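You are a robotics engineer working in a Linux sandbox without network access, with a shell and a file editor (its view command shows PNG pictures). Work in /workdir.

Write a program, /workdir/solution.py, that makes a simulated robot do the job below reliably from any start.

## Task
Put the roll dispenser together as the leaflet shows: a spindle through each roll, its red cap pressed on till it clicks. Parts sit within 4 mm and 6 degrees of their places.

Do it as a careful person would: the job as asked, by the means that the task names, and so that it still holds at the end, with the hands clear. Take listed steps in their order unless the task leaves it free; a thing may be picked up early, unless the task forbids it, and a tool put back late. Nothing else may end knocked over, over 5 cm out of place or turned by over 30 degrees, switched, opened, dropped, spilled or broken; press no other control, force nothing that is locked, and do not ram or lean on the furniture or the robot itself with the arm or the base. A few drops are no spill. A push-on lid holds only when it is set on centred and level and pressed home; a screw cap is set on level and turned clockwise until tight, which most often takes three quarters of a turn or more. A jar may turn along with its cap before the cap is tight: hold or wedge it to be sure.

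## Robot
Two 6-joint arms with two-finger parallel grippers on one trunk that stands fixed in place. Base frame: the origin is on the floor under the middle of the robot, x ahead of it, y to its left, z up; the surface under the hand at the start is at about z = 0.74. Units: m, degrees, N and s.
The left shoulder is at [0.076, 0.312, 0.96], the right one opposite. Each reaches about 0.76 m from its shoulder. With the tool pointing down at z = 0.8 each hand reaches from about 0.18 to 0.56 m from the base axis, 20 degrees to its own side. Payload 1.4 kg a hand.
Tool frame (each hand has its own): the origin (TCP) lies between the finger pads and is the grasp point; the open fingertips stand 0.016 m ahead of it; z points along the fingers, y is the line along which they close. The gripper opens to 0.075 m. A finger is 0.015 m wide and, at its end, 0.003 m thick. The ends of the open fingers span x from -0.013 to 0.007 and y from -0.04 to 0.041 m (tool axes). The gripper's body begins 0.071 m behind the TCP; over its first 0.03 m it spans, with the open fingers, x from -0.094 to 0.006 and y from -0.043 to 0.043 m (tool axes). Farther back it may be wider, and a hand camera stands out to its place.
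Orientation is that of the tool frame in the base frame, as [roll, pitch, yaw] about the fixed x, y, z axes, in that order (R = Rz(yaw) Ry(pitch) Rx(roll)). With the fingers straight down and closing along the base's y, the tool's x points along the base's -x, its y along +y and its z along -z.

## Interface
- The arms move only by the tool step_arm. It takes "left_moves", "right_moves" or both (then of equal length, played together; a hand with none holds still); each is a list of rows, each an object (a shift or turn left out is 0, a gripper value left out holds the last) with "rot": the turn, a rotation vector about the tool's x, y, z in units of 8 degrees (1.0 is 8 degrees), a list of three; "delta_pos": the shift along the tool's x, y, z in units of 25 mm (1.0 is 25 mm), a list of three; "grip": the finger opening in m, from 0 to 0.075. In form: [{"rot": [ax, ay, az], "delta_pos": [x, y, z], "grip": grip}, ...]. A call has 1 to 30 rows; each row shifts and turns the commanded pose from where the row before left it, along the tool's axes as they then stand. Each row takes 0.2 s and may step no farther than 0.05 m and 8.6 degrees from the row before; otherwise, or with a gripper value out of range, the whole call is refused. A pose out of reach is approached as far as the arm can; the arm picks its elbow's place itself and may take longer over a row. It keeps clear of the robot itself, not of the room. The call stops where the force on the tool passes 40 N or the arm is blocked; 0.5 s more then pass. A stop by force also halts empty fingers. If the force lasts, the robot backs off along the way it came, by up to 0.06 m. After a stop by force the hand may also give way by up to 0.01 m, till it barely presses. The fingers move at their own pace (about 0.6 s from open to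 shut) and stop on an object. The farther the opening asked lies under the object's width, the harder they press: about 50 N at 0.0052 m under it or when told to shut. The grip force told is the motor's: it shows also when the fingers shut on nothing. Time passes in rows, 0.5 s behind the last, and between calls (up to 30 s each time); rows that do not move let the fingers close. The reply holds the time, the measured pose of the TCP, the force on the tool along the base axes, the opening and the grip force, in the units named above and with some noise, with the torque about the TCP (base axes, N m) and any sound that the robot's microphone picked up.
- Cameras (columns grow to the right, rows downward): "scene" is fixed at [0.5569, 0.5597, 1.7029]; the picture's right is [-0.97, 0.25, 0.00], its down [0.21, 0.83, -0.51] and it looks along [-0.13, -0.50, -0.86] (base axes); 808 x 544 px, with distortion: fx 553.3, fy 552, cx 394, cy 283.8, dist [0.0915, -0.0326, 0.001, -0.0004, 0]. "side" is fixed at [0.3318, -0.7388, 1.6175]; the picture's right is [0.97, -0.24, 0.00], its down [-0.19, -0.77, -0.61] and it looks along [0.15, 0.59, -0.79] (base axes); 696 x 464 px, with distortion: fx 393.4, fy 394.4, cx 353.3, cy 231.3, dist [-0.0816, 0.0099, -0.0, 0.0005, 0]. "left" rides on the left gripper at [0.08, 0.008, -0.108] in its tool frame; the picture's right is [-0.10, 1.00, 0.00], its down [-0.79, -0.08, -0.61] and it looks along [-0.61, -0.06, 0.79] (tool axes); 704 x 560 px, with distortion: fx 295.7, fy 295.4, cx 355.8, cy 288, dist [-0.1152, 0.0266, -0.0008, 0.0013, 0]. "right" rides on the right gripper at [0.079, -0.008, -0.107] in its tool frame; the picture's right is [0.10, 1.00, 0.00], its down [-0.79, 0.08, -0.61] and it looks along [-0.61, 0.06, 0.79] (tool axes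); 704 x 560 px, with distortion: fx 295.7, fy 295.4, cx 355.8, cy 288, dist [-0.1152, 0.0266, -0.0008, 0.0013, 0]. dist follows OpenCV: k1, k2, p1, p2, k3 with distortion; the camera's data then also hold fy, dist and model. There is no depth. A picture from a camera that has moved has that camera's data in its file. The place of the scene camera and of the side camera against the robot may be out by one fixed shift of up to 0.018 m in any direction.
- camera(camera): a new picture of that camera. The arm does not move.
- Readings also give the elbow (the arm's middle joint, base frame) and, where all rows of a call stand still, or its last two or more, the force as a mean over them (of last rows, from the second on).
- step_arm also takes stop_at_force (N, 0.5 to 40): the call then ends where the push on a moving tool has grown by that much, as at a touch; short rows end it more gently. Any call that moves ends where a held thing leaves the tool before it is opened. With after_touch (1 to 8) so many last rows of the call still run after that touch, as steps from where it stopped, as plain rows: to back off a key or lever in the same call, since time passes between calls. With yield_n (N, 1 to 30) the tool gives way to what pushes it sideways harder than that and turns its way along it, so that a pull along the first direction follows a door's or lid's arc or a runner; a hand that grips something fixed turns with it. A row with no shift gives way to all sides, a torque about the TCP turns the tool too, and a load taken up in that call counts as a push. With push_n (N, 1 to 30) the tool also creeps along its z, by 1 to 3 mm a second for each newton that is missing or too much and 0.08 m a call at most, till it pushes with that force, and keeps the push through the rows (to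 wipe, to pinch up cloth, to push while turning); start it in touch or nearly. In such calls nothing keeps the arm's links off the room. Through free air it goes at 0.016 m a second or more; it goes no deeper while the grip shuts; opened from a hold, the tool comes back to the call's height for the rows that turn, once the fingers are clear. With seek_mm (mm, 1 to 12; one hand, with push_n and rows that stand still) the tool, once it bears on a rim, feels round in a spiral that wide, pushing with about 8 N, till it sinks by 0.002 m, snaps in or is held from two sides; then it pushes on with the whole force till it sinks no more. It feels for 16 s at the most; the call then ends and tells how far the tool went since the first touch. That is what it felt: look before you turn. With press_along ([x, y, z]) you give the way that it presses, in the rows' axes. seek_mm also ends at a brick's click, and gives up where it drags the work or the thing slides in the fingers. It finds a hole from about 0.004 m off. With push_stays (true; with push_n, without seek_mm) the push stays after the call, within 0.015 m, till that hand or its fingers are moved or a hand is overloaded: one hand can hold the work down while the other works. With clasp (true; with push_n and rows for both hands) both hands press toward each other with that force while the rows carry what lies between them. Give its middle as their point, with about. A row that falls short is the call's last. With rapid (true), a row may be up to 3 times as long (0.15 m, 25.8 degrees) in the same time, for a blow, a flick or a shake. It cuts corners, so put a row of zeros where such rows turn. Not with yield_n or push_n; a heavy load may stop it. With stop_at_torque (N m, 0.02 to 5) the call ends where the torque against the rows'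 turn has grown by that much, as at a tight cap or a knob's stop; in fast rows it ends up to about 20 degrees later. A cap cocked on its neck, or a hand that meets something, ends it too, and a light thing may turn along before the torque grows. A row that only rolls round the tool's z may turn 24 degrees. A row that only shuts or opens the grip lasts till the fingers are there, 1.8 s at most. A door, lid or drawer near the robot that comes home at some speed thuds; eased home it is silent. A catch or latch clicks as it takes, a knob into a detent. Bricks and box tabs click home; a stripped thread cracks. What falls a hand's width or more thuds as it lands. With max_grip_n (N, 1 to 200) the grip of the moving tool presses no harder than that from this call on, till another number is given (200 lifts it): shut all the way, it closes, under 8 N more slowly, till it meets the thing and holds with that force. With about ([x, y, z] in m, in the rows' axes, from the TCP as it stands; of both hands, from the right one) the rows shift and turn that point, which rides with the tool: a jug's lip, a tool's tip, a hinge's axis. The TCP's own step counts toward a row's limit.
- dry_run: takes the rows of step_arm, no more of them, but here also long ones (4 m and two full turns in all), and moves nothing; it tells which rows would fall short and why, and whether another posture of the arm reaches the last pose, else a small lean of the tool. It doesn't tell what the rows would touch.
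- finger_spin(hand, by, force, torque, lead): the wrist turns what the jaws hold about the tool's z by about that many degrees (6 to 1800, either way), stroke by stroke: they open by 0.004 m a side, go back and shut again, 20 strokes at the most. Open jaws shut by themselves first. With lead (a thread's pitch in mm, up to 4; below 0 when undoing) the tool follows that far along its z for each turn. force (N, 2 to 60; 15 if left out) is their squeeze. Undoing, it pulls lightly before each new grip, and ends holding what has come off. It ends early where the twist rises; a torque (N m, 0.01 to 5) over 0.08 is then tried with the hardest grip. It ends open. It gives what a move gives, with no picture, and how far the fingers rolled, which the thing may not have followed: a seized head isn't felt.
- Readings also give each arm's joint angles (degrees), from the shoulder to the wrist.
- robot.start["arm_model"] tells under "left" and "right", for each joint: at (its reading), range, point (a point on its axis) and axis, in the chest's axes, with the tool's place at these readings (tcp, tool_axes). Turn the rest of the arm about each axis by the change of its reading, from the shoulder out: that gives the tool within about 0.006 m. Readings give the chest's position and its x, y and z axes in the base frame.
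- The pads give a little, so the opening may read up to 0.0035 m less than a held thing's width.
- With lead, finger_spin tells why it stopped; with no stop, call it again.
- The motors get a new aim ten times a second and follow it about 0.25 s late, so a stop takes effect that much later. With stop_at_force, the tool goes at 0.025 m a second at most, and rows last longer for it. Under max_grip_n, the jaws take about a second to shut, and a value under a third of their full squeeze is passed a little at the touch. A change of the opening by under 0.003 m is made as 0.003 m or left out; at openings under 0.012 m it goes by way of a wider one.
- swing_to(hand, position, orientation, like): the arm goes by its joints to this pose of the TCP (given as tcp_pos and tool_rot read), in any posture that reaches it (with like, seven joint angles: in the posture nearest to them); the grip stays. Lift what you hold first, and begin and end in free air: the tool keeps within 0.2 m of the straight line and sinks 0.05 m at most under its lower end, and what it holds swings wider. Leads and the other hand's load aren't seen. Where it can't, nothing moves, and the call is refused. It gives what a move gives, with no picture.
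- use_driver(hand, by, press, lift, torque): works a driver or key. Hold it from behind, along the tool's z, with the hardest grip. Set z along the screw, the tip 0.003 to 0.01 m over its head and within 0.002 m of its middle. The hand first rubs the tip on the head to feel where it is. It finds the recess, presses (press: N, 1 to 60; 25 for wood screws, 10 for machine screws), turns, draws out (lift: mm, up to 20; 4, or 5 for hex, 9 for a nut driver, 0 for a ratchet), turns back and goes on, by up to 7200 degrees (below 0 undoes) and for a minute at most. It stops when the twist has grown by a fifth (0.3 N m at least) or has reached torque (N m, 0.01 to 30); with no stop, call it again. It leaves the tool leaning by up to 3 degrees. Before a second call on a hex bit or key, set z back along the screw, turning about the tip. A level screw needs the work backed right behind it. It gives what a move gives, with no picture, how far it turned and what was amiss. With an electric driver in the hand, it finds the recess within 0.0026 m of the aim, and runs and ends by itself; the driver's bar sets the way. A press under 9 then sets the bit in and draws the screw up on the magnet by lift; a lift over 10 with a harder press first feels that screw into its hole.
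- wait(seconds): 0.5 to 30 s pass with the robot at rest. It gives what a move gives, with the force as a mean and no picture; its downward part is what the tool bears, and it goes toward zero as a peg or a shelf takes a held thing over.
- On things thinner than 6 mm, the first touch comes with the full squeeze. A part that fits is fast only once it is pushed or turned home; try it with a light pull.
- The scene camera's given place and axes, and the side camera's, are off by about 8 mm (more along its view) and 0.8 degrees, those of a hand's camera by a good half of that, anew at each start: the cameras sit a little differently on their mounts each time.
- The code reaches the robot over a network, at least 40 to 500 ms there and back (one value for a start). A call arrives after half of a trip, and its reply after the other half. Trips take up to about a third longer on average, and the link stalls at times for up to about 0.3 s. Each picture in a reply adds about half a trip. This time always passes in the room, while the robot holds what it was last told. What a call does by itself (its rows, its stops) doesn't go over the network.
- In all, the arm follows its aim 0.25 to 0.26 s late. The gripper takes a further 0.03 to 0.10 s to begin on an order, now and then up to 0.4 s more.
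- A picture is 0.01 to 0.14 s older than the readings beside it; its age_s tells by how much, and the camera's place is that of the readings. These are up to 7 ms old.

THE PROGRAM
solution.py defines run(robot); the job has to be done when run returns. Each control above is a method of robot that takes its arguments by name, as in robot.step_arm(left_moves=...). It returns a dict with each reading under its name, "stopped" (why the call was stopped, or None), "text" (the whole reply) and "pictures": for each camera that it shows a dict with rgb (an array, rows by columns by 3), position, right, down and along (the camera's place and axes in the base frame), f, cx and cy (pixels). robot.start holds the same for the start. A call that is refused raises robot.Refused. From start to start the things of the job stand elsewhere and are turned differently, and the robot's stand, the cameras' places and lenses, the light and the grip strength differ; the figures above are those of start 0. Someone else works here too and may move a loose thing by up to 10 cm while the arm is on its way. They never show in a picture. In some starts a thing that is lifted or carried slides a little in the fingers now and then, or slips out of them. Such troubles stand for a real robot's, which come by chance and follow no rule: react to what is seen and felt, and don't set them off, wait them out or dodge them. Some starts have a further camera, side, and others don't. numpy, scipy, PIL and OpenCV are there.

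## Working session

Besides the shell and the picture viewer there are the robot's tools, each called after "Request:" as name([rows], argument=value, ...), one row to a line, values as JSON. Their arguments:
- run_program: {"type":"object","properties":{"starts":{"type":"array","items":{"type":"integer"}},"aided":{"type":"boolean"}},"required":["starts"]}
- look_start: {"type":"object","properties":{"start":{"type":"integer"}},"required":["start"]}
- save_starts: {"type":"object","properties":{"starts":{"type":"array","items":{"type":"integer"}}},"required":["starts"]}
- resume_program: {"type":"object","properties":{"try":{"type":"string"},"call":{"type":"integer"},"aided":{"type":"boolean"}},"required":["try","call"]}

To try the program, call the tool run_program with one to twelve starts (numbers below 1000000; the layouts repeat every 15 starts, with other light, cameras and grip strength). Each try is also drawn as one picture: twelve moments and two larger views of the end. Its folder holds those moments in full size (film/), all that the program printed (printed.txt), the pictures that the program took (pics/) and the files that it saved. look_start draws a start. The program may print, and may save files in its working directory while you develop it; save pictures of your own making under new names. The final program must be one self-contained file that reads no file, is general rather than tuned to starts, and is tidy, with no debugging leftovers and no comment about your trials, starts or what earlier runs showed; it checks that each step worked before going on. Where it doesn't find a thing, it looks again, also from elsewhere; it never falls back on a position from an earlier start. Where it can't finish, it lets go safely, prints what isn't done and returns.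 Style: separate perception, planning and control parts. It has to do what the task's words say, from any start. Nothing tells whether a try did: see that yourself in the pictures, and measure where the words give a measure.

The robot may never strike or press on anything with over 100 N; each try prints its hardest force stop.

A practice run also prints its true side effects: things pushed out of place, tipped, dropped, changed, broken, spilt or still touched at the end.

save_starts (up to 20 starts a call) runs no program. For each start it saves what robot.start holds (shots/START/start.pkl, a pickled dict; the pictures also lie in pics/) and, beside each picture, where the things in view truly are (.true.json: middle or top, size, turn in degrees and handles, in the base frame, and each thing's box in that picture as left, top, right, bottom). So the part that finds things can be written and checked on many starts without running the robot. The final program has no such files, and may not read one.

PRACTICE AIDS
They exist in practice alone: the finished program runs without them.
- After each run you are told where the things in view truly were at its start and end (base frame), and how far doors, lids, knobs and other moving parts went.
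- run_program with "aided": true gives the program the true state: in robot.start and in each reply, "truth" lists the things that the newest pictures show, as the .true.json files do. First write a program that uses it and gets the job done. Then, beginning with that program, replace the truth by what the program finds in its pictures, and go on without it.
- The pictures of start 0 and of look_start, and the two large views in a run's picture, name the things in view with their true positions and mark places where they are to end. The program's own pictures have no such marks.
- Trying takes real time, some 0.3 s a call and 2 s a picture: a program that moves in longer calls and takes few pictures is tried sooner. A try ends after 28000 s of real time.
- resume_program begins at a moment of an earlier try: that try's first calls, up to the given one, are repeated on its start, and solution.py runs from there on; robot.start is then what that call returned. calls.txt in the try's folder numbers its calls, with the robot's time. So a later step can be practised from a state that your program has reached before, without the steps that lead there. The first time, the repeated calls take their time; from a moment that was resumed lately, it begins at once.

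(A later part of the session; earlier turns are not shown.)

```bash
cd /workdir; sed -n 190,398p runs/010_start13/trace.txt | cut -c1-190
```

```text
==== fit_cap() after call 179 t280
  180 t285 approach>go>travel L n20 at[446 375 821] F[-4 -2  0] w43.7 lead[0 0 0 0 1 0] push0   
181 LOOK left by approach 0.5s frame:-4,1,1/0 c2:-5,2,0/0 c3:-4,2,0/0
  182 t288 take>close_in>line L n5 at[434 350 761] F[-1  0  1] w43.7 lead[0 0 0 0 0 0] push0   
  183 t288 close_in>settle>line L n1 at[436 352 758] F[-3 -2  2] w43.7 lead[0 0 0 0 0 0] push0   
  184 t290 take>close_in>grip L n1 at[437 352 758] F[0 0 1] w26.9 lead[0 0 0 0 0 0] push0   
  185 t291 fetch>lift>line L n5 at[437 352 816] F[2 0 0] w26.9 lead[0 0 0 0 0 0] push0 on frame [-241.3   68.8   69.7] [ 51.6 -24.8   0.1]  
  186 t292 go>settle>line R n2 at[377 -62 841] F[-1 -1  1] w41.7 lead[0 0 0 0 0 0] push0   
  187 t293 go>settle>line R n1 at[377 -63 840] F[-3 -1  1] w41.7 lead[ 0  0  0  0  0 -1] push0   
188 LOOK right by approach 0.8s frame:-4,1,1/0 green:-4,2,0/0 white:-4,1,0/0 brown:-5,1,0/1 s1:-3,1,0/-1 s2:-5,1,0/0 s3:-5,3,0/0
  189 t296 hold_knob>close_in>line R n5 at[367 -38 780] F[-1 -1  2] w41.7 lead[ 0  0  1 -1 -1 -1] push0   
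  190 t296 close_in>settle>line R n1 at[368 -37 779] F[3 1 0] w41.7 lead[ 0 -1  1 -1  0  0] push0   
  191 t297 close_in>settle>line R n1 at[367 -39 780] F[ 2  0 -2] w41.7 lead[0 0 0 0 0 0] push0   
  192 t298 hold_knob>close_in>grip R n1 at[367 -39 781] F[-1 -2  0] w26.5 lead[0 0 0 0 0 0] push0   
  193 t300 press_cap>go>travel L n4 at[335 250 811] F[ 2  0 -1] w26.9 lead[ 0 -1  0  0  0  0] push0 on frame [-151.3  -43.1   65.2] [57.3 -0.3 -0.3]  
  194 t301 fit_cap>press_cap>line L n4 at[333 249 782] F[0 0 0] w26.9 lead[0 0 0 0 0 0] push0 on frame [-151.   -44.6   36.8] [57.3  0.1 -0.2]  
195 LOOK left by press_cap 1.0s frame:-4,1,1/0 white:-4,1,0/0 brown:-5,2,0/0 s1:-4,1,0/-2 s2:-5,1,1/0 s3:-4,2,1/0 c2:-5,2,0/0 c3:-4,1,-1/3
  196 t303 fit_cap>press_cap>line L n2 at[334 243 781] F[-2 -1  1] w26.9 lead[ 0  0  0 -1  0  0] push0 on frame [-144.3  -44.4   35.1] [57.3 -0.2 -0.1]  
  197 t304 settle_load>settle>line L n1 at[337 243 780] F[0 1 0] w26.9 lead[ 0  0  0  0  0 -1] push0 on frame [-144.2  -42.2   34.2] [57.3  0.1  0.1]  
  198 t305 settle_load>settle>line L n1 at[337 244 781] F[ 0 -1 -1] w26.9 lead[ 0  0  0  0  0 -1] push0 on frame [-145.2  -42.    34.8] [57.3  0.2  0.1]  
  199 t306 settle_load>settle>line L n1 at[337 244 782] F[ 1  1 -2] w26.9 lead[ 0  0  0  0  0 -1] push0 on frame [-144.8  -42.    36.1] [57.3  0.2  0.1]  
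  200 t307 press_cap>push_on>line L n5 at[336 227 781] F[ 1  1 -1] w26.9 lead[ 0  0  0 -1 -1 -1] push0 on frame [-127.9  -44.7   35.1] [57.3 -0.5 -0.7]  
  201 t308 press_cap>push_on>exert L n2 at[336 223 783] F[2 4 0] w26.9 lead[ 1  0  0  0  0 -1] push4 on frame [-124.4  -44.9   37. ] [57.3 -0.4  0.4]  
  201 t308 press_cap>push_on>exert R n2 at[367 -37 781] F[-3 -4  0] w26.5 lead[0 0 0 0 0 0] push4   
  202 t309 press_cap>push_on>exert L n2 at[336 223 783] F[-2  8  0] w26.9 lead[ 1  0  0  0  1 -1] push8 on frame [-123.8  -45.    36.9] [57.3 -0.5  0.6]  
  202 t309 press_cap>push_on>exert R n2 at[366 -36 782] F[ 1 -9 -1] w26.5 lead[0 0 0 0 0 0] push8   
  203 t310 press_cap>push_on>exert L n2 at[336 222 783] F[-3 13 -2] w26.9 lead[1 0 0 0 1 0] push12 on frame [-123.1  -45.1   37.7] [57.3 -0.8  0.8]  
  203 t310 press_cap>push_on>exert R n2 at[366 -35 783] F[  3 -13  -2] w26.5 lead[0 0 0 0 0 0] push12   
  204 t311 press_cap>push_on>exert L n2 at[336 220 784] F[ 0 18 -2] w26.9 lead[ 1  0  0  0  1 -1] push16 on frame [-121.4  -45.9   38.5] [57.3 -0.7  1. ]  snap
  204 t311 press_cap>push_on>exert R n2 at[366 -33 784] F[  3 -16   1] w26.5 lead[ 0  0  0  0 -1  0] push16   snap
  205 t313 press_cap>push_on>exert L n6 at[336 225 782] F[ 0 -1  0] w26.9 lead[ 0  0  0  0  0 -1] push0 on frame [-126.   -44.7   35.9] [57.3 -0.2  0.3]  
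  205 t313 press_cap>push_on>exert R n5 at[367 -38 781] F[2 1 0] w26.5 lead[0 0 0 0 0 0] push0   
  206 t314 press_cap>let_go>grip L n1 at[338 225 783] F[0 0 1] w41.7 lead[ 0  0  0  0  0 -1] push0   
  207 t316 let_go>back_off>line L n5 at[335 247 843] F[0 0 0] w41.7 lead[ 1  0  0  0  0 -1] push0   
  208 t316 method>fit_cap>exert L n1 at[335 247 843] F[ 1  0 -1] w41.7 lead[ 1  0  0  0  0 -1] push0   
  208 t316 method>fit_cap>exert R n1 at[367 -39 781] F[0 1 0] w26.5 lead[0 0 0 0 0 0] push0   
  209 t318 fit_cap>let_go>grip R n1 at[366 -38 781] F[1 0 0] w41.7 lead[0 0 0 0 0 0] push0   
  210 t319 let_go>back_off>line R n5 at[375 -66 837] F[ 0  0 -2] w41.7 lead[0 0 0 0 0 0] push0   
211 LOOK left by confirm 1.3s green:-4,2,0/0 white:-4,1,0/0 brown:-5,1,0/0 c3:-5,2,0/1
==== centre_roll(0,) after call 211 t319
  212 t324 go>park>travel R n12 at[ 273 -421  970] F[ 1  1 -2] w41.7 lead[ 0 -1  1  0  0  0] push0   
  213 t329 approach>go>travel L n23 at[473 109 853] F[-3  2  0] w52.6 lead[ 0  0  1  0  1 -1] push0   
214 LOOK left by approach 1.1s frame:-4,1,1/0 green:-4,1,0/0 white:-4,0,0/0 brown:-5,1,0/0 s3:-4,2,1/0
  215 t332 take>close_in>line L n6 at[471 113 784] F[ 1 -1  0] w52.6 lead[0 0 0 0 0 0] push0   
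  216 t333 take>close_in>grip L n1 at[472 114 784] F[ 0 -1  1] w43.7 lead[0 0 0 0 0 0] push0   
  217 t334 method>centre_roll>line L n1 at[472 113 784] F[-3  1 -1] w43.7 lead[ 0  0 -1  0  0  1] push0 on frame [-90.7  77.3  35.2] [89.3 76.4 35.8]  
  218 t335 leave_roll>let_go>grip L n1 at[472 113 784] F[-2  1  0] w53.4 lead[ 0  0 -1  0  0  1] push0   
  219 t337 let_go>back_off>line L n5 at[471 114 846] F[ 0  0 -2] w53.4 lead[ 0  0 -1  1  0  0] push0   
220 LOOK left by confirm 0.8s frame:-4,1,1/0 green:-4,1,0/0 white:-4,0,0/0 brown:-5,0,0/0 s3:-4,1,1/0
==== fit_cap() after call 220 t337
  221 t343 approach>go>travel L n24 at[471 439 827] F[-1  0  1] w43.7 lead[ 0  0  1 -1 -1  1] push0   
222 LOOK left by approach 0.2s c2:-5,2,0/0
  223 t345 take>close_in>line L n5 at[471 425 760] F[0 0 1] w43.7 lead[ 0  0  1 -1 -1  1] push0   
  224 t347 take>close_in>grip L n1 at[472 426 759] F[-3 -1  1] w26.5 lead[ 0  0  1 -1 -1  1] push0   
  225 t348 fetch>lift>line L n5 at[472 425 815] F[0 0 0] w26.5 lead[ 0 -1  2 -1 -1  1] push0   
  226 t352 approach>go>travel R n12 at[490 -48 841] F[2 0 0] w44.9 lead[0 0 0 0 0 0] push0   
227 LOOK right by approach 0.8s frame:-4,1,1/0 rest:-4,0,0/0 green:-4,2,0/0 white:-4,1,0/0 brown:-5,1,0/0 s1:-3,1,0/0 s3:-4,1,1/0
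  228 t354 hold_knob>close_in>line R n5 at[487 -21 783] F[-3  0  1] w44.9 lead[0 0 0 0 0 0] push0   
  229 t355 close_in>settle>line R n1 at[488 -21 780] F[-2  0 -1] w44.9 lead[0 0 0 0 0 0] push0   
  230 t356 hold_knob>close_in>grip R n1 at[487 -22 780] F[-1 -1  2] w26.5 lead[ 0  0  1 -1  0  0] push0   
  231 t357 press_cap>go>travel L n4 at[447 265 812] F[ 4  0 -1] w26.5 lead[ 0  0  0 -1 -1  1] push0 on frame [-153.3   69.8   65.3] [57.3  0.1  0.1]  
  232 t359 fit_cap>press_cap>line L n4 at[452 266 784] F[-2  0 -1] w26.5 lead[ 0  0  0 -1  0  1] push0 on frame [-154.5   75.    37.7] [57.3 -0.2 -0.2]  
233 LOOK left by press_cap 0.9s frame:-4,1,1/0 green:-4,1,0/0 white:-4,1,0/0 brown:-5,1,0/0 s2:-5,1,1/0 s3:-4,2,1/0 c2:-4,2,-1/0 c3:-5,2,0/0
  234 t361 fit_cap>press_cap>line L n1 at[452 260 783] F[1 0 0] w26.5 lead[ 0  0  0 -1  0  1] push0 on frame [-147.5   74.5   35.4] [57.3 -0.5  0. ]  
  235 t361 settle_load>settle>line L n1 at[456 260 785] F[-1 -1 -1] w26.5 lead[ 0  0  1 -1  0  1] push0 on frame [-147.    78.7   37.5] [57.3  0.  -0.1]  
  236 t362 settle_load>settle>line L n1 at[454 261 784] F[-2 -1  1] w26.5 lead[ 0  0  1 -1  0  1] push0 on frame [-147.6   76.2   36. ] [57.3  0.1 -0.1]  
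  237 t363 settle_load>settle>line L n1 at[454 261 784] F[ 0  0 -1] w26.5 lead[0 0 1 0 0 1] push0 on frame [-147.5   76.6   36.2] [57.3  0.1 -0.1]  
  238 t365 press_cap>push_on>line L n5 at[453 246 783] F[ 1  0 -2] w26.5 lead[ 0  0  0 -1 -1  1] push0 on frame [-133.1   73.9   35.6] [57.3 -0.2 -1. ]  
  239 t366 press_cap>push_on>exert L n2 at[454 239 787] F[ 2  3 -3] w26.5 lead[ 0  0  0 -1  1  1] push4 on frame [-125.5   74.1   39. ] [57.3 -0.1  1.1]  
  239 t366 press_cap>push_on>exert R n2 at[486 -20 780] F[ 2 -6  3] w26.5 lead[ 0  0  0  0 -1  0] push4   
  240 t367 press_cap>push_on>exert L n2 at[454 237 787] F[-2  6 -2] w26.5 lead[ 0  0  0 -1  1  1] push8 on frame [-124.1   73.9   39.3] [57.3 -0.3  1.4]  
  240 t367 press_cap>push_on>exert R n2 at[485 -18 781] F[ -2 -10   0] w26.5 lead[ 0  0  0 -1 -1  0] push8   
  241 t368 press_cap>push_on>exert L n2 at[454 236 787] F[-2 11 -1] w26.5 lead[0 0 0 0 1 1] push12 on frame [-122.7   73.9   39.5] [57.3 -0.5  1.6]  
  241 t368 press_cap>push_on>exert R n2 at[484 -17 781] F[  3 -14   3] w26.5 lead[-1  0  0  0 -1  0] push12   
  242 t369 press_cap>push_on>exert L n2 at[454 234 788] F[-2 16 -2] w26.5 lead[ 1  0  1 -1  1  1] push16 on frame [-120.6   73.6   40.5] [57.3 -0.8  1.8]  
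  242 t369 press_cap>push_on>exert R n2 at[484 -15 782] F[  0 -19   0] w26.5 lead[-1  0  0  0 -1  0] push16   
  243 t370 press_cap>push_on>exert L n3 at[455 232 788] F[-3 21 -3] w26.5 lead[1 0 1 0 1 1] push21 on frame [-118.5   73.5   40.9] [57.3 -0.9  2.1]  snap
  243 t370 press_cap>push_on>exert R n2 at[483 -13 783] F[  4 -22   0] w26.5 lead[-1  0  1 -1 -1  0] push21   snap
  244 t372 press_cap>push_on>exert L n9 at[454 241 785] F[-2 -1 -1] w26.5 lead[ 0  0  1 -1  0  0] push0 on frame [-127.8   74.6   37.7] [57.3  0.1  0.9]  
  244 t372 press_cap>push_on>exert R n7 at[487 -23 780] F[0 0 0] w26.5 lead[0 0 0 0 0 0] push0   
  245 t373 press_cap>let_go>grip L n1 at[454 242 785] F[2 1 0] w41.7 lead[ 0  0  1 -1  0  0] push0   
  246 t375 let_go>back_off>line L n5 at[455 254 847] F[ 0 -2 -1] w41.7 lead[ 0 -1  1  0  0  0] push0   
  247 t376 method>fit_cap>exert L n1 at[455 254 847] F[ 1  0 -1] w41.7 lead[ 0 -1  1  0  0  0] push0   
  247 t376 method>fit_cap>exert R n1 at[487 -23 780] F[-1  0  1] w26.5 lead[0 0 0 0 0 0] push0   
  248 t377 fit_cap>let_go>grip R n1 at[487 -23 780] F[0 0 0] w41.7 lead[0 0 0 0 0 0] push0   
  249 t378 let_go>back_off>line R n5 at[491 -50 837] F[ 2  2 -2] w41.7 lead[0 0 0 0 0 0] push0   
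250 LOOK left by confirm 1.0s frame:-4,1,1/0 green:-3,1,0/1 white:-4,1,0/0 brown:-5,0,0/0 s2:-5,1,1/0 c2:-5,1,0/0 c3:-5,2,0/0
==== fit_cap() after call 250 t378
  251 t382 approach>go>travel L n7 at[506 510 829] F[3 1 0] w44.9 lead[ 0 -1  2 -1  0  0] push0   
252 LOOK left by approach 0.2s c1:-4,3,0/0
  253 t384 take>close_in>line L n5 at[510 512 764] F[-1  0  0] w44.9 lead[ 0  1 -1  0  0  0] push0   
  254 t385 close_in>settle>line L n1 at[511 512 759] F[2 1 0] w44.9 lead[ 0  1 -1  1  0  0] push0   
  255 t386 take>close_in>grip L n1 at[511 512 759] F[-3 -2  1] w26.5 lead[0 0 0 0 0 0] push0   
  256 t387 fetch>lift>line L n5 at[513 512 818] F[-4 -2  0] w26.5 lead[0 0 1 0 0 0] push0   
  257 t388 approach>go>travel R n2 at[429 -56 840] F[ 3  1 -1] w44.9 lead[0 0 0 0 0 0] push0   
258 LOOK right by approach 1.0s frame:-5,1,1/0 rest:-4,0,0/0 green:-4,2,0/1 white:-5,2,0/0 brown:-5,1,0/0 s1:-4,1,0/-1 s2:-5,1,1/0 s3:-4,1,1/0
  259 t391 hold_knob>close_in>line R n5 at[427 -28 783] F[ 0 -1  1] w44.9 lead[ 0  0  0 -1  0  0] push0   
  260 t392 close_in>settle>line R n1 at[427 -27 780] F[-2 -1  1] w44.9 lead[ 0  0  0  0  0 -1] push0   
  261 t393 hold_knob>close_in>grip R n1 at[427 -27 780] F[1 0 2] w26.9 lead[ 0  0  0 -1  0  0] push0   
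  262 t395 press_cap>go>travel L n7 at[385 259 810] F[ 3  0 -1] w26.5 lead[-1  0  0  0  0  1] push0 on frame [-155.3    7.9   63.7] [57.3 -0.1  0.1]  
  263 t396 fit_cap>press_cap>line L n3 at[391 258 783] F[1 1 1] w26.5 lead[0 0 0 0 0 0] push0 on frame [-154.3   13.8   36.6] [57.3 -0.1  0. ]  
264 LOOK left by press_cap 0.9s frame:-5,1,0/0 green:-4,1,0/0 white:-4,1,0/0 brown:-5,1,0/0 c1:-5,3,-1/3 c2:-4,2,0/0 c3:-5,2,0/0
  265 t398 fit_cap>press_cap>line L n2 at[393 251 782] F[-1  0  0] w26.5 lead[0 0 0 0 0 1] push0 on frame [-147.2   14.9   36.2] [57.3 -0.1 -0.4]  
  266 t399 settle_load>settle>line L n1 at[396 250 783] F[-2  0  1] w26.5 lead[ 0  0  0  0 -1  1] push0 on frame [-146.2   17.8   37.3] [57.3  0.1 -0.2]  
  267 t400 settle_load>settle>line L n1 at[393 250 781] F[ 2 -1 -1] w26.5 lead[0 0 0 0 0 0] push0 on frame [-146.4   14.8   35.9] [57.3  0.2  0.2]  
  268 t401 settle_load>settle>line L n1 at[394 250 783] F[ 0  0 -1] w26.5 lead[0 0 0 0 0 0] push0 on frame [-146.2   15.7   37.2] [57.3  0.2  0.2]  
  269 t402 press_cap>push_on>line L n5 at[395 242 784] F[-2  4  0] w26.5 lead[ 0  0  0 -1 -3  0] push0 on frame [-138.8   16.3   38.4] [57.2 -0.1 -2.9]  
  270 t403 press_cap>push_on>exert L n1 at[395 242 784] F[-3  4  0] w26.5 lead[ 0  0  0 -1 -3  0] push0 on frame [-138.7   16.4   38.3] [57.2 -0.1 -2.9]  
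  270 t403 press_cap>push_on>exert R n1 at[427 -28 780] F[ 0 -3  2] w26.9 lead[0 0 0 0 0 0] push0   
  271 t404 fit_cap>press_cap>line L n3 at[390 259 780] F[ 2  0 -1] w26.5 lead[ 0  0 -1  0 -1  0] push0 on frame [-155.6   13.5   34.1] [57.3  0.4 -0.7]  
272 LOOK left by press_cap 0.7s frame:-5,1,0/0 green:-3,1,0/0 white:-4,0,0/0 brown:-5,0,0/0 c1:-5,3,-1/4 c2:-4,2,0/0 c3:-5,2,0/0
  273 t406 fit_cap>press_cap>line L n2 at[394 250 783] F[-2  0  0] w26.5 lead[ 0  0  0  0 -1  0] push0 on frame [-145.8   16.1   37.7] [57.3 -0.5  0.1]  
  274 t407 settle_load>settle>line L n1 at[395 250 784] F[ 2  0 -2] w26.5 lead[0 0 0 0 0 1] push0 on frame [-146.5   17.    38.2] [57.3 -0.2  0.3]  
  275 t408 settle_load>settle>line L n1 at[392 250 782] F[2 0 0] w26.5 lead[0 0 0 0 0 1] push0 on frame [-145.8   14.2   36.8] [57.3 -0.   0.2]  
  276 t409 settle_load>settle>line L n1 at[395 251 783] F[-2 -1  0] w26.5 lead[-1  0  0  0  0  1] push0 on frame [-146.7   17.3   37.4] [57.3  0.3  0.3]  
  277 t410 press_cap>push_on>line L n5 at[395 242 783] F[2 5 2] w26.5 lead[ 0  0  0  0 -3  1] push0 on frame [-138.5   16.2   37.5] [57.2 -0.  -3. ]  
  278 t411 press_cap>push_on>exert L n1 at[395 242 783] F[0 4 2] w26.5 lead[ 0  0  0  0 -3  1] push0 on frame [-138.5   16.1   37.4] [57.2 -0.1 -3. ]  
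  278 t411 press_cap>push_on>exert R n1 at[427 -28 780] F[ 0 -2  2] w26.9 lead[0 0 0 0 0 0] push0   
  279 t412 fit_cap>press_cap>line L n3 at[391 259 780] F[2 1 0] w26.5 lead[ 0  0  0  0 -1  0] push0 on frame [-155.    13.9   34.8] [57.3  0.3 -0.7]  
280 LOOK left by press_cap 0.9s frame:-5,1,0/0 green:-3,1,0/-1 white:-4,0,0/0 brown:-5,0,0/0 c1:-4,3,-1/4 c2:-4,2,0/0 c3:-5,2,0/0
  281 t414 fit_cap>press_cap>line L n2 at[393 251 785] F[ 0  1 -1] w26.5 lead[ 0  0  0  0 -1  1] push0 on frame [-147.    15.3   39.7] [57.3 -0.5 -0. ]  
  282 t415 settle_load>settle>line L n1 at[395 250 786] F[-1  0 -1] w26.5 lead[ 0  0  0  0 -1  1] push0 on frame [-146.5   16.8   41. ] [57.3 -0.2  0.1]  
  283 t416 settle_load>settle>line L n1 at[395 251 786] F[0 0 2] w26.5 lead[0 0 0 0 0 1] push0 on frame [-146.7   16.8   40.5] [57.3 -0.   0.2]  
  284 t417 settle_load>settle>line L n1 at[393 249 785] F[3 0 0] w26.5 lead[0 0 0 0 0 1] push0 on frame [-145.4   14.8   39.7] [57.3  0.2  0.2]  
  285 t418 press_cap>push_on>line L n5 at[394 242 785] F[-2  4  2] w26.5 lead[-1  1 -1 -1 -2  1] push0 on frame [-138.8   15.1   39.8] [57.2  0.4 -2.3]  
  286 t419 press_cap>push_on>exert L n1 at[394 242 785] F[-2  5  0] w26.5 lead[-1  1  0 -1 -3  1] push0 on frame [-138.8   15.2   39.8] [57.2  0.4 -2.4]  
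  286 t419 press_cap>push_on>exert R n1 at[427 -27 780] F[ 1 -2  2] w26.9 lead[0 0 0 0 0 0] push0   
  287 t420 fit_cap>press_cap>line L n3 at[391 260 782] F[ 0 -1  0] w26.5 lead[ 0  0  0  0 -1  0] push0 on frame [-156.2   14.6   36.2] [57.3  0.3 -0.8]  
288 LOOK left by press_cap 0.9s frame:-5,2,0/0 green:-3,1,0/-1 white:-4,0,0/0 brown:-5,0,0/0 c1:-4,3,-2/5 c2:-4,2,0/0 c3:-5,2,0/0
  289 t422 fit_cap>press_cap>line L n2 at[392 249 781] F[0 0 1] w26.5 lead[0 0 0 0 0 1] push0 on frame [-145.5   14.5   35.3] [57.3 -0.4  0.4]  
  290 t423 settle_load>settle>line L n1 at[394 250 781] F[-2  0  0] w26.5 lead[ 0  0  0 -1  0  1] push0 on frame [-145.6   16.5   35.3] [57.3 -0.2  0.3]  
  291 t424 settle_load>settle>line L n1 at[393 250 779] F[ 0  0 -1] w26.5 lead[0 0 0 0 0 1] push0 on frame [-146.1   14.8   33.9] [57.3 -0.  -0. ]  
  292 t425 settle_load>settle>line L n1 at[394 251 780] F[-1  1 -1] w26.5 lead[0 0 0 0 0 1] push0 on frame [-147.2   16.1   34.6] [57.3  0.2  0.1]  
  293 t426 press_cap>push_on>line L n5 at[396 243 779] F[-2  5  1] w26.5 lead[-1  0  0 -1 -3  1] push0 on frame [-138.7   17.5   34. ] [57.2  0.2 -2.8]  
  294 t427 press_cap>push_on>exert L n1 at[396 243 779] F[-2  4  1] w26.5 lead[-1  0  0 -1 -3  1] push0 on frame [-138.7   17.6   34. ] [57.2  0.2 -2.8]  
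  294 t427 press_cap>push_on>exert R n1 at[427 -27 780] F[ 0 -2  2] w26.9 lead[0 0 0 0 0 0] push0   
  295 t428 fit_cap>press_cap>line L n3 at[392 259 780] F[1 0 0] w26.5 lead[ 0  0  0  0 -1  0] push0 on frame [-154.8   15.2   34.4] [57.3  0.3 -0.8]  
296 LOOK left by press_cap 1.0s frame:-5,2,0/0 green:-3,1,0/-1 white:-4,0,0/0 brown:-5,0,0/0 c1:-5,3,-1/5 c2:-4,2,0/0 c3:-5,2,0/0
  297 t430 fit_cap>press_cap>line L n2 at[396 252 783] F[-1  1  0] w26.5 lead[ 0  0  0  0 -1  0] push0 on frame [-147.3   18.1   37.7] [57.3 -0.3  0.1]  
  298 t431 settle_load>settle>line L n1 at[397 251 783] F[-2  0  0] w26.5 lead[ 0  0  0  0 -1  1] push0 on frame [-146.2   18.7   38.1] [57.3 -0.3  0.2]  
  299 t433 press_cap>push_on>line L n5 at[397 242 781] F[-2  5  1] w26.5 lead[-1  0 -1  0 -3  1] push0 on frame [-138.3   17.8   36.1] [57.3  0.  -2.1]  
  300 t434 press_cap>push_on>exert L n1 at[397 242 781] F[-2  5  2] w26.5 lead[-1  0 -1  0 -3  1] push0 on frame [-138.3   17.8   36.1] [57.3  0.  -2.1]  
  300 t434 press_cap>push_on>exert R n1 at[427 -28 780] F[ 2 -1  2] w26.9 lead[0 0 0 0 0 0] push0   
  301 t435 fit_cap>press_cap>line L n3 at[390 258 781] F[ 2 -1 -2] w26.5 lead[0 0 0 0 0 0] push0 on frame [-154.7   13.5   35.7] [57.3  0.1 -0.4]  
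302 LOOK left by press_cap 1.2s frame:-5,2,0/0 green:-3,1,0/-1 white:-4,0,0/0 brown:-5,0,0/0 c1:-5,3,-1/2 c2:-4,2,0/0 c3:-5,2,0/0
  303 t437 fit_cap>press_cap>line L n2 at[390 251 782] F[ 0  0 -1] w26.5 lead[ 0  0  0  0 -1  1] push0 on frame [-147.4   12.6   36.5] [57.3 -0.3 -0.3]  
  304 t438 settle_load>settle>line L n1 at[392 250 783] F[0 0 0] w26.5 lead[ 0  0  0  0 -1  1] push0 on frame [-146.    14.6   37.6] [57.3 -0.1  0.1]  
  305 t439 settle_load>settle>line L n1 at[392 251 783] F[1 0 0] w26.5 lead[ 0  0  0  0 -1  1] push0 on frame [-146.8   14.4   37.8] [57.3 -0.   0.1]  
  306 t440 settle_load>settle>line L n1 at[392 251 783] F[ 2  0 -1] w26.5 lead[ 0  0  0  0 -1  1] push0 on frame [-146.7   14.5   38. ] [57.3 -0.   0.1]  
  307 t441 press_cap>push_on>line L n5 at[392 238 782] F[-3  2  0] w26.5 lead[-1  0  0  0 -2  1] push0 on frame [-134.7   12.7   36.9] [57.3  0.2 -1.2]  
  308 t442 press_cap>push_on>exert L n1 at[393 236 782] F[-2  0  0] w26.5 lead[ 0  0  0  0 -1  1] push0 on frame [-132.6   13.2   36.8] [57.3  0.2 -0.7]  
  308 t442 press_cap>push_on>exert R n1 at[427 -28 780] F[1 0 1] w26.9 lead[0 0 0 0 0 0] push0   
  309 t444 fit_cap>press_cap>line L n6 at[392 258 810] F[ 1  1 -1] w26.5 lead[0 0 0 0 0 0] push0 on frame [-154.1   15.4   64.5] [57.3  0.2 -0.1]  
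  310 t445 method>fit_cap>exert L n1 at[392 258 810] F[ 0  0 -1] w26.5 lead[0 0 0 0 0 0] push0 on frame [-154.1   15.5   64.5] [57.3  0.2 -0.1]  
  310 t445 method>fit_cap>exert R n1 at[427 -27 780] F[ 0 -1  0] w26.9 lead[0 0 0 0 0 0] push0   
  311 t446 fit_cap>let_go>grip R n1 at[427 -27 779] F[-3  0  0] w41.7 lead[0 0 0 0 0 0] push0   
  312 t447 let_go>back_off>line R n5 at[431 -56 836] F[ 0  0 -2] w41.7 lead[0 0 0 0 0 0] push0   
TROUBLE the cap does not click on ['attempt', 'method', 'fit_cap', 'press_cap']
  313 t448 clear_hands>empty_hand>exert L n1 at[393 258 810] F[ 0 -1 -1] w26.5 lead[0 0 0 0 0 0] push0 on frame [-154.2   15.8   64.7] [57.3  0.2 -0.1]  
  314 t454 lay_down>go>travel L n25 at[550 359 810] F[-6  0  0] w26.5 lead[0 0 0 0 0 0] push0 on frame [-238.3  184.5   64.5] [-56.9   6.6  -0. ]  
315 LOOK left by lay_down 0.7s frame:-5,2,0/0 brown:-5,1,0/0 c1:-5,2,-1/0 c3:-6,2,-1/0
  316 t456 empty_hand>lay_down>line L n3 at[548 357 770] F[ 0 -1  1] w26.5 lead[ 0  0 -1  0 -1  0] push0 on frame [-236.9  182.5   24.4] [-56.9   6.8   0.1]  
  317 t458 empty_hand>lay_down>line L n2 at[550 358 757] F[-2 -1  2] w26.5 lead[ 0  1 -1  0 -1  0] push0 on frame [-237.7  184.8   11. ] [-56.9   7.   -0. ]  
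  318 t458 lay_down>let_go>grip L n1 at[551 358 756] F[-4  0  0] w43.7 lead[0 0 0 0 0 0] push0   
  319 t460 let_go>back_off>line L n5 at[550 362 819] F[ 0 -1 -1] w43.7 lead[ 0  0 -1  0  0  0] push0   
320 LOOK left by lay_down 0.8s frame:-5,1,0/0 brown:-5,0,0/0 c1:-4,2,0/0 c3:-6,1,0/0
  321 t462 clear_hands>empty_hand>exert R n1 at[431 -56 837] F[ 0  0 -1] w41.7 lead[0 0 0 0 0 0] push0   
  322 t463 empty_hand>let_go>grip R n1 at[431 -56 837] F[2 1 0] w53.8 lead[0 0 0 0 0 0] push0   
  323 t465 let_go>back_off>line R n5 at[435 -85 892] F[-1  0 -1] w53.8 lead[0 0 0 0 0 0] push0   
  324 t468 clear_hands>park>travel L n12 at[270 421 972] F[-2 -1  0] w43.7 lead[0 0 0 0 0 0] push0   
  325 t471 clear_hands>park>travel R n12 at[ 273 -419  970] F[ 1  0 -1] w53.8 lead[ 0 -1  0  0  0  1] push0   
326 LOOK scene by recover 1.2s frame:-5,1,0/0 rest:-4,0,0/0 green:-3,1,0/-1 white:-4,0,0/0 brown:-5,0,0/0 bar:-3,-2,0/0 s2:-3,0,1/0 s3:-4,1,0/0 c1:-4,2,0/0 c2:-4,1,0/0 c3:-5,1,0/0
327 LOOK side by recover 0.6s frame:-4,1,1/0 rest:-3,0,0/0 bar:-3,-2,0/0 c1:-4,2,0/-1
==== fit_cap() after call 327 t471
  328 t476 approach>go>travel L n12 at[548 320 813] F[-5  2  1] w43.7 lead[ 0  0 -1  0  0  0] push0   
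329 LOOK left by approach 1.0s frame:-4,1,0/0 white:-4,0,0/0 brown:-5,0,0/0 s2:-3,0,1/0 c1:-4,2,0/-1 c3:-5,1,0/0
  330 t479 take>close_in>line L n5 at[551 356 762] F[2 0 0] w43.7 lead[0 1 0 0 0 0] push0   
  331 t480 close_in>settle>line L n1 at[550 356 758] F[ 3 -3  2] w43.7 lead[ 0  1 -1  1  0  0] push0   
  332 t481 take>close_in>grip L n1 at[550 356 758] F[-4  1  2] w26.9 lead[ 0  0 -1  0 -1  0] push0   
  333 t482 fetch>lift>line L n5 at[550 357 814] F[-1  0 -1] w26.9 lead[ 0  0 -1  1 -1  0] push0 on frame [-239.7  184.2   69.5] [-56.7   7.9  -0.1]  
  334 t485 approach>go>travel R n12 at[432 -58 841] F[-1  0  1] w44.1 lead[ 0  0  1 -1  0  0] push0   
335 LOOK right by approach 1.3s frame:-4,1,0/0 rest:-3,0,0/0 green:-3,1,0/-1 white:-4,1,0/0 brown:-5,1,0/0 s1:-4,1,0/-1 s3:-4,1,0/0 ['MISSED', 'spindle 2']
336 LOOK scene by find 1.2s frame:-5,1,1/0 rest:-3,0,0/0 white:-4,1,1/0 brown:-5,1,0/0 bar:-3,-1,0/0 s2:-3,-1,1/0 c3:-5,1,0/0
  337 t490 hold_knob>close_in>line R n5 at[427 -31 782] F[0 0 2] w44.1 lead[ 0  0  1 -1  0 -1] push0   
  338 t491 close_in>settle>line R n1 at[428 -29 780] F[0 0 1] w44.1 lead[ 0  0  0  0  0 -1] push0   
  339 t492 hold_knob>close_in>grip R n1 at[427 -30 778] F[-2 -1  0] w26.5 lead[ 0  0  1 -1  0 -1] push0   
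  340 t498 press_cap>go>travel L n26 at[394 260 812] F[-2 -1  1] w26.9 lead[ 0  0  0  0 -1  1] push0 on frame [-153.7   17.3   67.6] [57.3 -0.2  0. ]  
  341 t499 fit_cap>press_cap>line L n4 at[391 261 781] F[0 0 1] w26.9 lead[0 0 0 0 0 1] push0 on frame [-154.2   14.7   36.1] [57.3 -0.  -0.1]  
342 LOOK left by press_cap 1.4s frame:-5,1,1/0 green:-4,1,0/-1 white:-4,1,1/0 brown:-5,0,0/0 s2:-3,1,1/0 c1:-4,1,0/-3 c2:-4,1,0/0 c3:-5,1,0/0
  343 t502 fit_cap>press_cap>line L n2 at[393 252 782] F[ 2  1 -2] w26.9 lead[ 0  0  0 -1  0  1] push0 on frame [-145.7   15.3   38.1] [57.3 -0.1  0. ]  
  344 t502 settle_load>settle>line L n1 at[394 253 782] F[-1  0  0] w26.9 lead[ 0  0  0 -1  0  1] push0 on frame [-146.5   17.    38.5] [57.3 -0.   0. ]  
  345 t504 press_cap>push_on>line L n5 at[395 238 781] F[ 1  2 -2] w26.9 lead[ 0  0  0 -1 -1  1] push0 on frame [-131.4   15.8   36.9] [57.3 -0.2 -0.6]  
  346 t505 press_cap>push_on>exert L n2 at[394 232 784] F[ 2  2 -2] w26.9 lead[0 0 0 0 1 0] push4 on frame [-126.1   14.7   40.6] [57.3 -0.1  0.8]  
  346 t505 press_cap>push_on>exert R n2 at[427 -28 779] F[-1 -6  1] w26.5 lead[ 0  0  1 -1  0  0] push4   
  347 t506 press_cap>push_on>exert L n2 at[394 231 785] F[ 1  6 -2] w26.9 lead[ 0  0  0 -1  1  1] push8 on frame [-125.1   14.1   40.9] [57.3 -0.3  1.1]  
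  347 t506 press_cap>push_on>exert R n2 at[426 -27 780] F[-2 -8  0] w26.5 lead[0 0 0 0 0 0] push8   
  348 t507 press_cap>push_on>exert L n2 at[394 230 785] F[-2 10 -2] w26.9 lead[ 0  0  0 -1  1  1] push12 on frame [-124.1   13.9   41. ] [57.3 -0.5  1.3]  
  348 t507 press_cap>push_on>exert R n2 at[426 -26 780] F[  3 -14   0] w26.5 lead[ 0  0  0  0 -1  0] push12   
  349 t508 press_cap>push_on>exert L n2 at[394 228 785] F[-1 12 -1] w26.9 lead[ 0  0  0 -1  1  1] push16 on frame [-122.3   13.3   41.4] [57.3 -0.6  1.5]  snap
  349 t508 press_cap>push_on>exert R n2 at[425 -24 781] F[  4 -20   0] w26.5 lead[-1  0  0  0 -1  0] push16   snap
  350 t510 press_cap>push_on>exert L n5 at[395 234 782] F[ 0 -2  0] w26.5 lead[0 0 0 0 0 0] push0 on frame [-127.4   15.4   38.3] [57.3  0.1  0.4]  
  350 t510 press_cap>push_on>exert R n5 at[427 -30 778] F[-2  0 -1] w26.5 lead[ 0  0  0 -1  0  0] push0   
  351 t511 press_cap>let_go>grip L n1 at[395 234 783] F[0 0 0] w41.7 lead[0 0 0 0 0 0] push0   
  352 t512 let_go>back_off>line L n5 at[392 270 837] F[-2  0  1] w41.7 lead[0 0 0 0 0 0] push0   
  353 t513 method>fit_cap>exert L n1 at[392 270 837] F[ 0 -1  0] w41.7 lead[0 0 0 0 0 0] push0   
  353 t513 method>fit_cap>exert R n1 at[427 -30 778] F[-1  0  0] w26.5 lead[ 0  0  1 -1  0  0] push0   
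  354 t514 fit_cap>let_go>grip R n1 at[428 -30 778] F[1 0 1] w41.7 lead[0 0 0 0 0 0] push0   
  355 t516 let_go>back_off>line R n5 at[433 -60 834] F[ 1 -1 -1] w41.7 lead[ 0 -1  0  0  0  0] push0   
356 LOOK left by confirm 1.2s frame:-5,1,1/0 green:-4,1,0/0 white:-4,1,0/0 brown:-5,0,0/0 c1:-5,1,0/0 c2:-4,1,0/0 c3:-5,1,0/0
```

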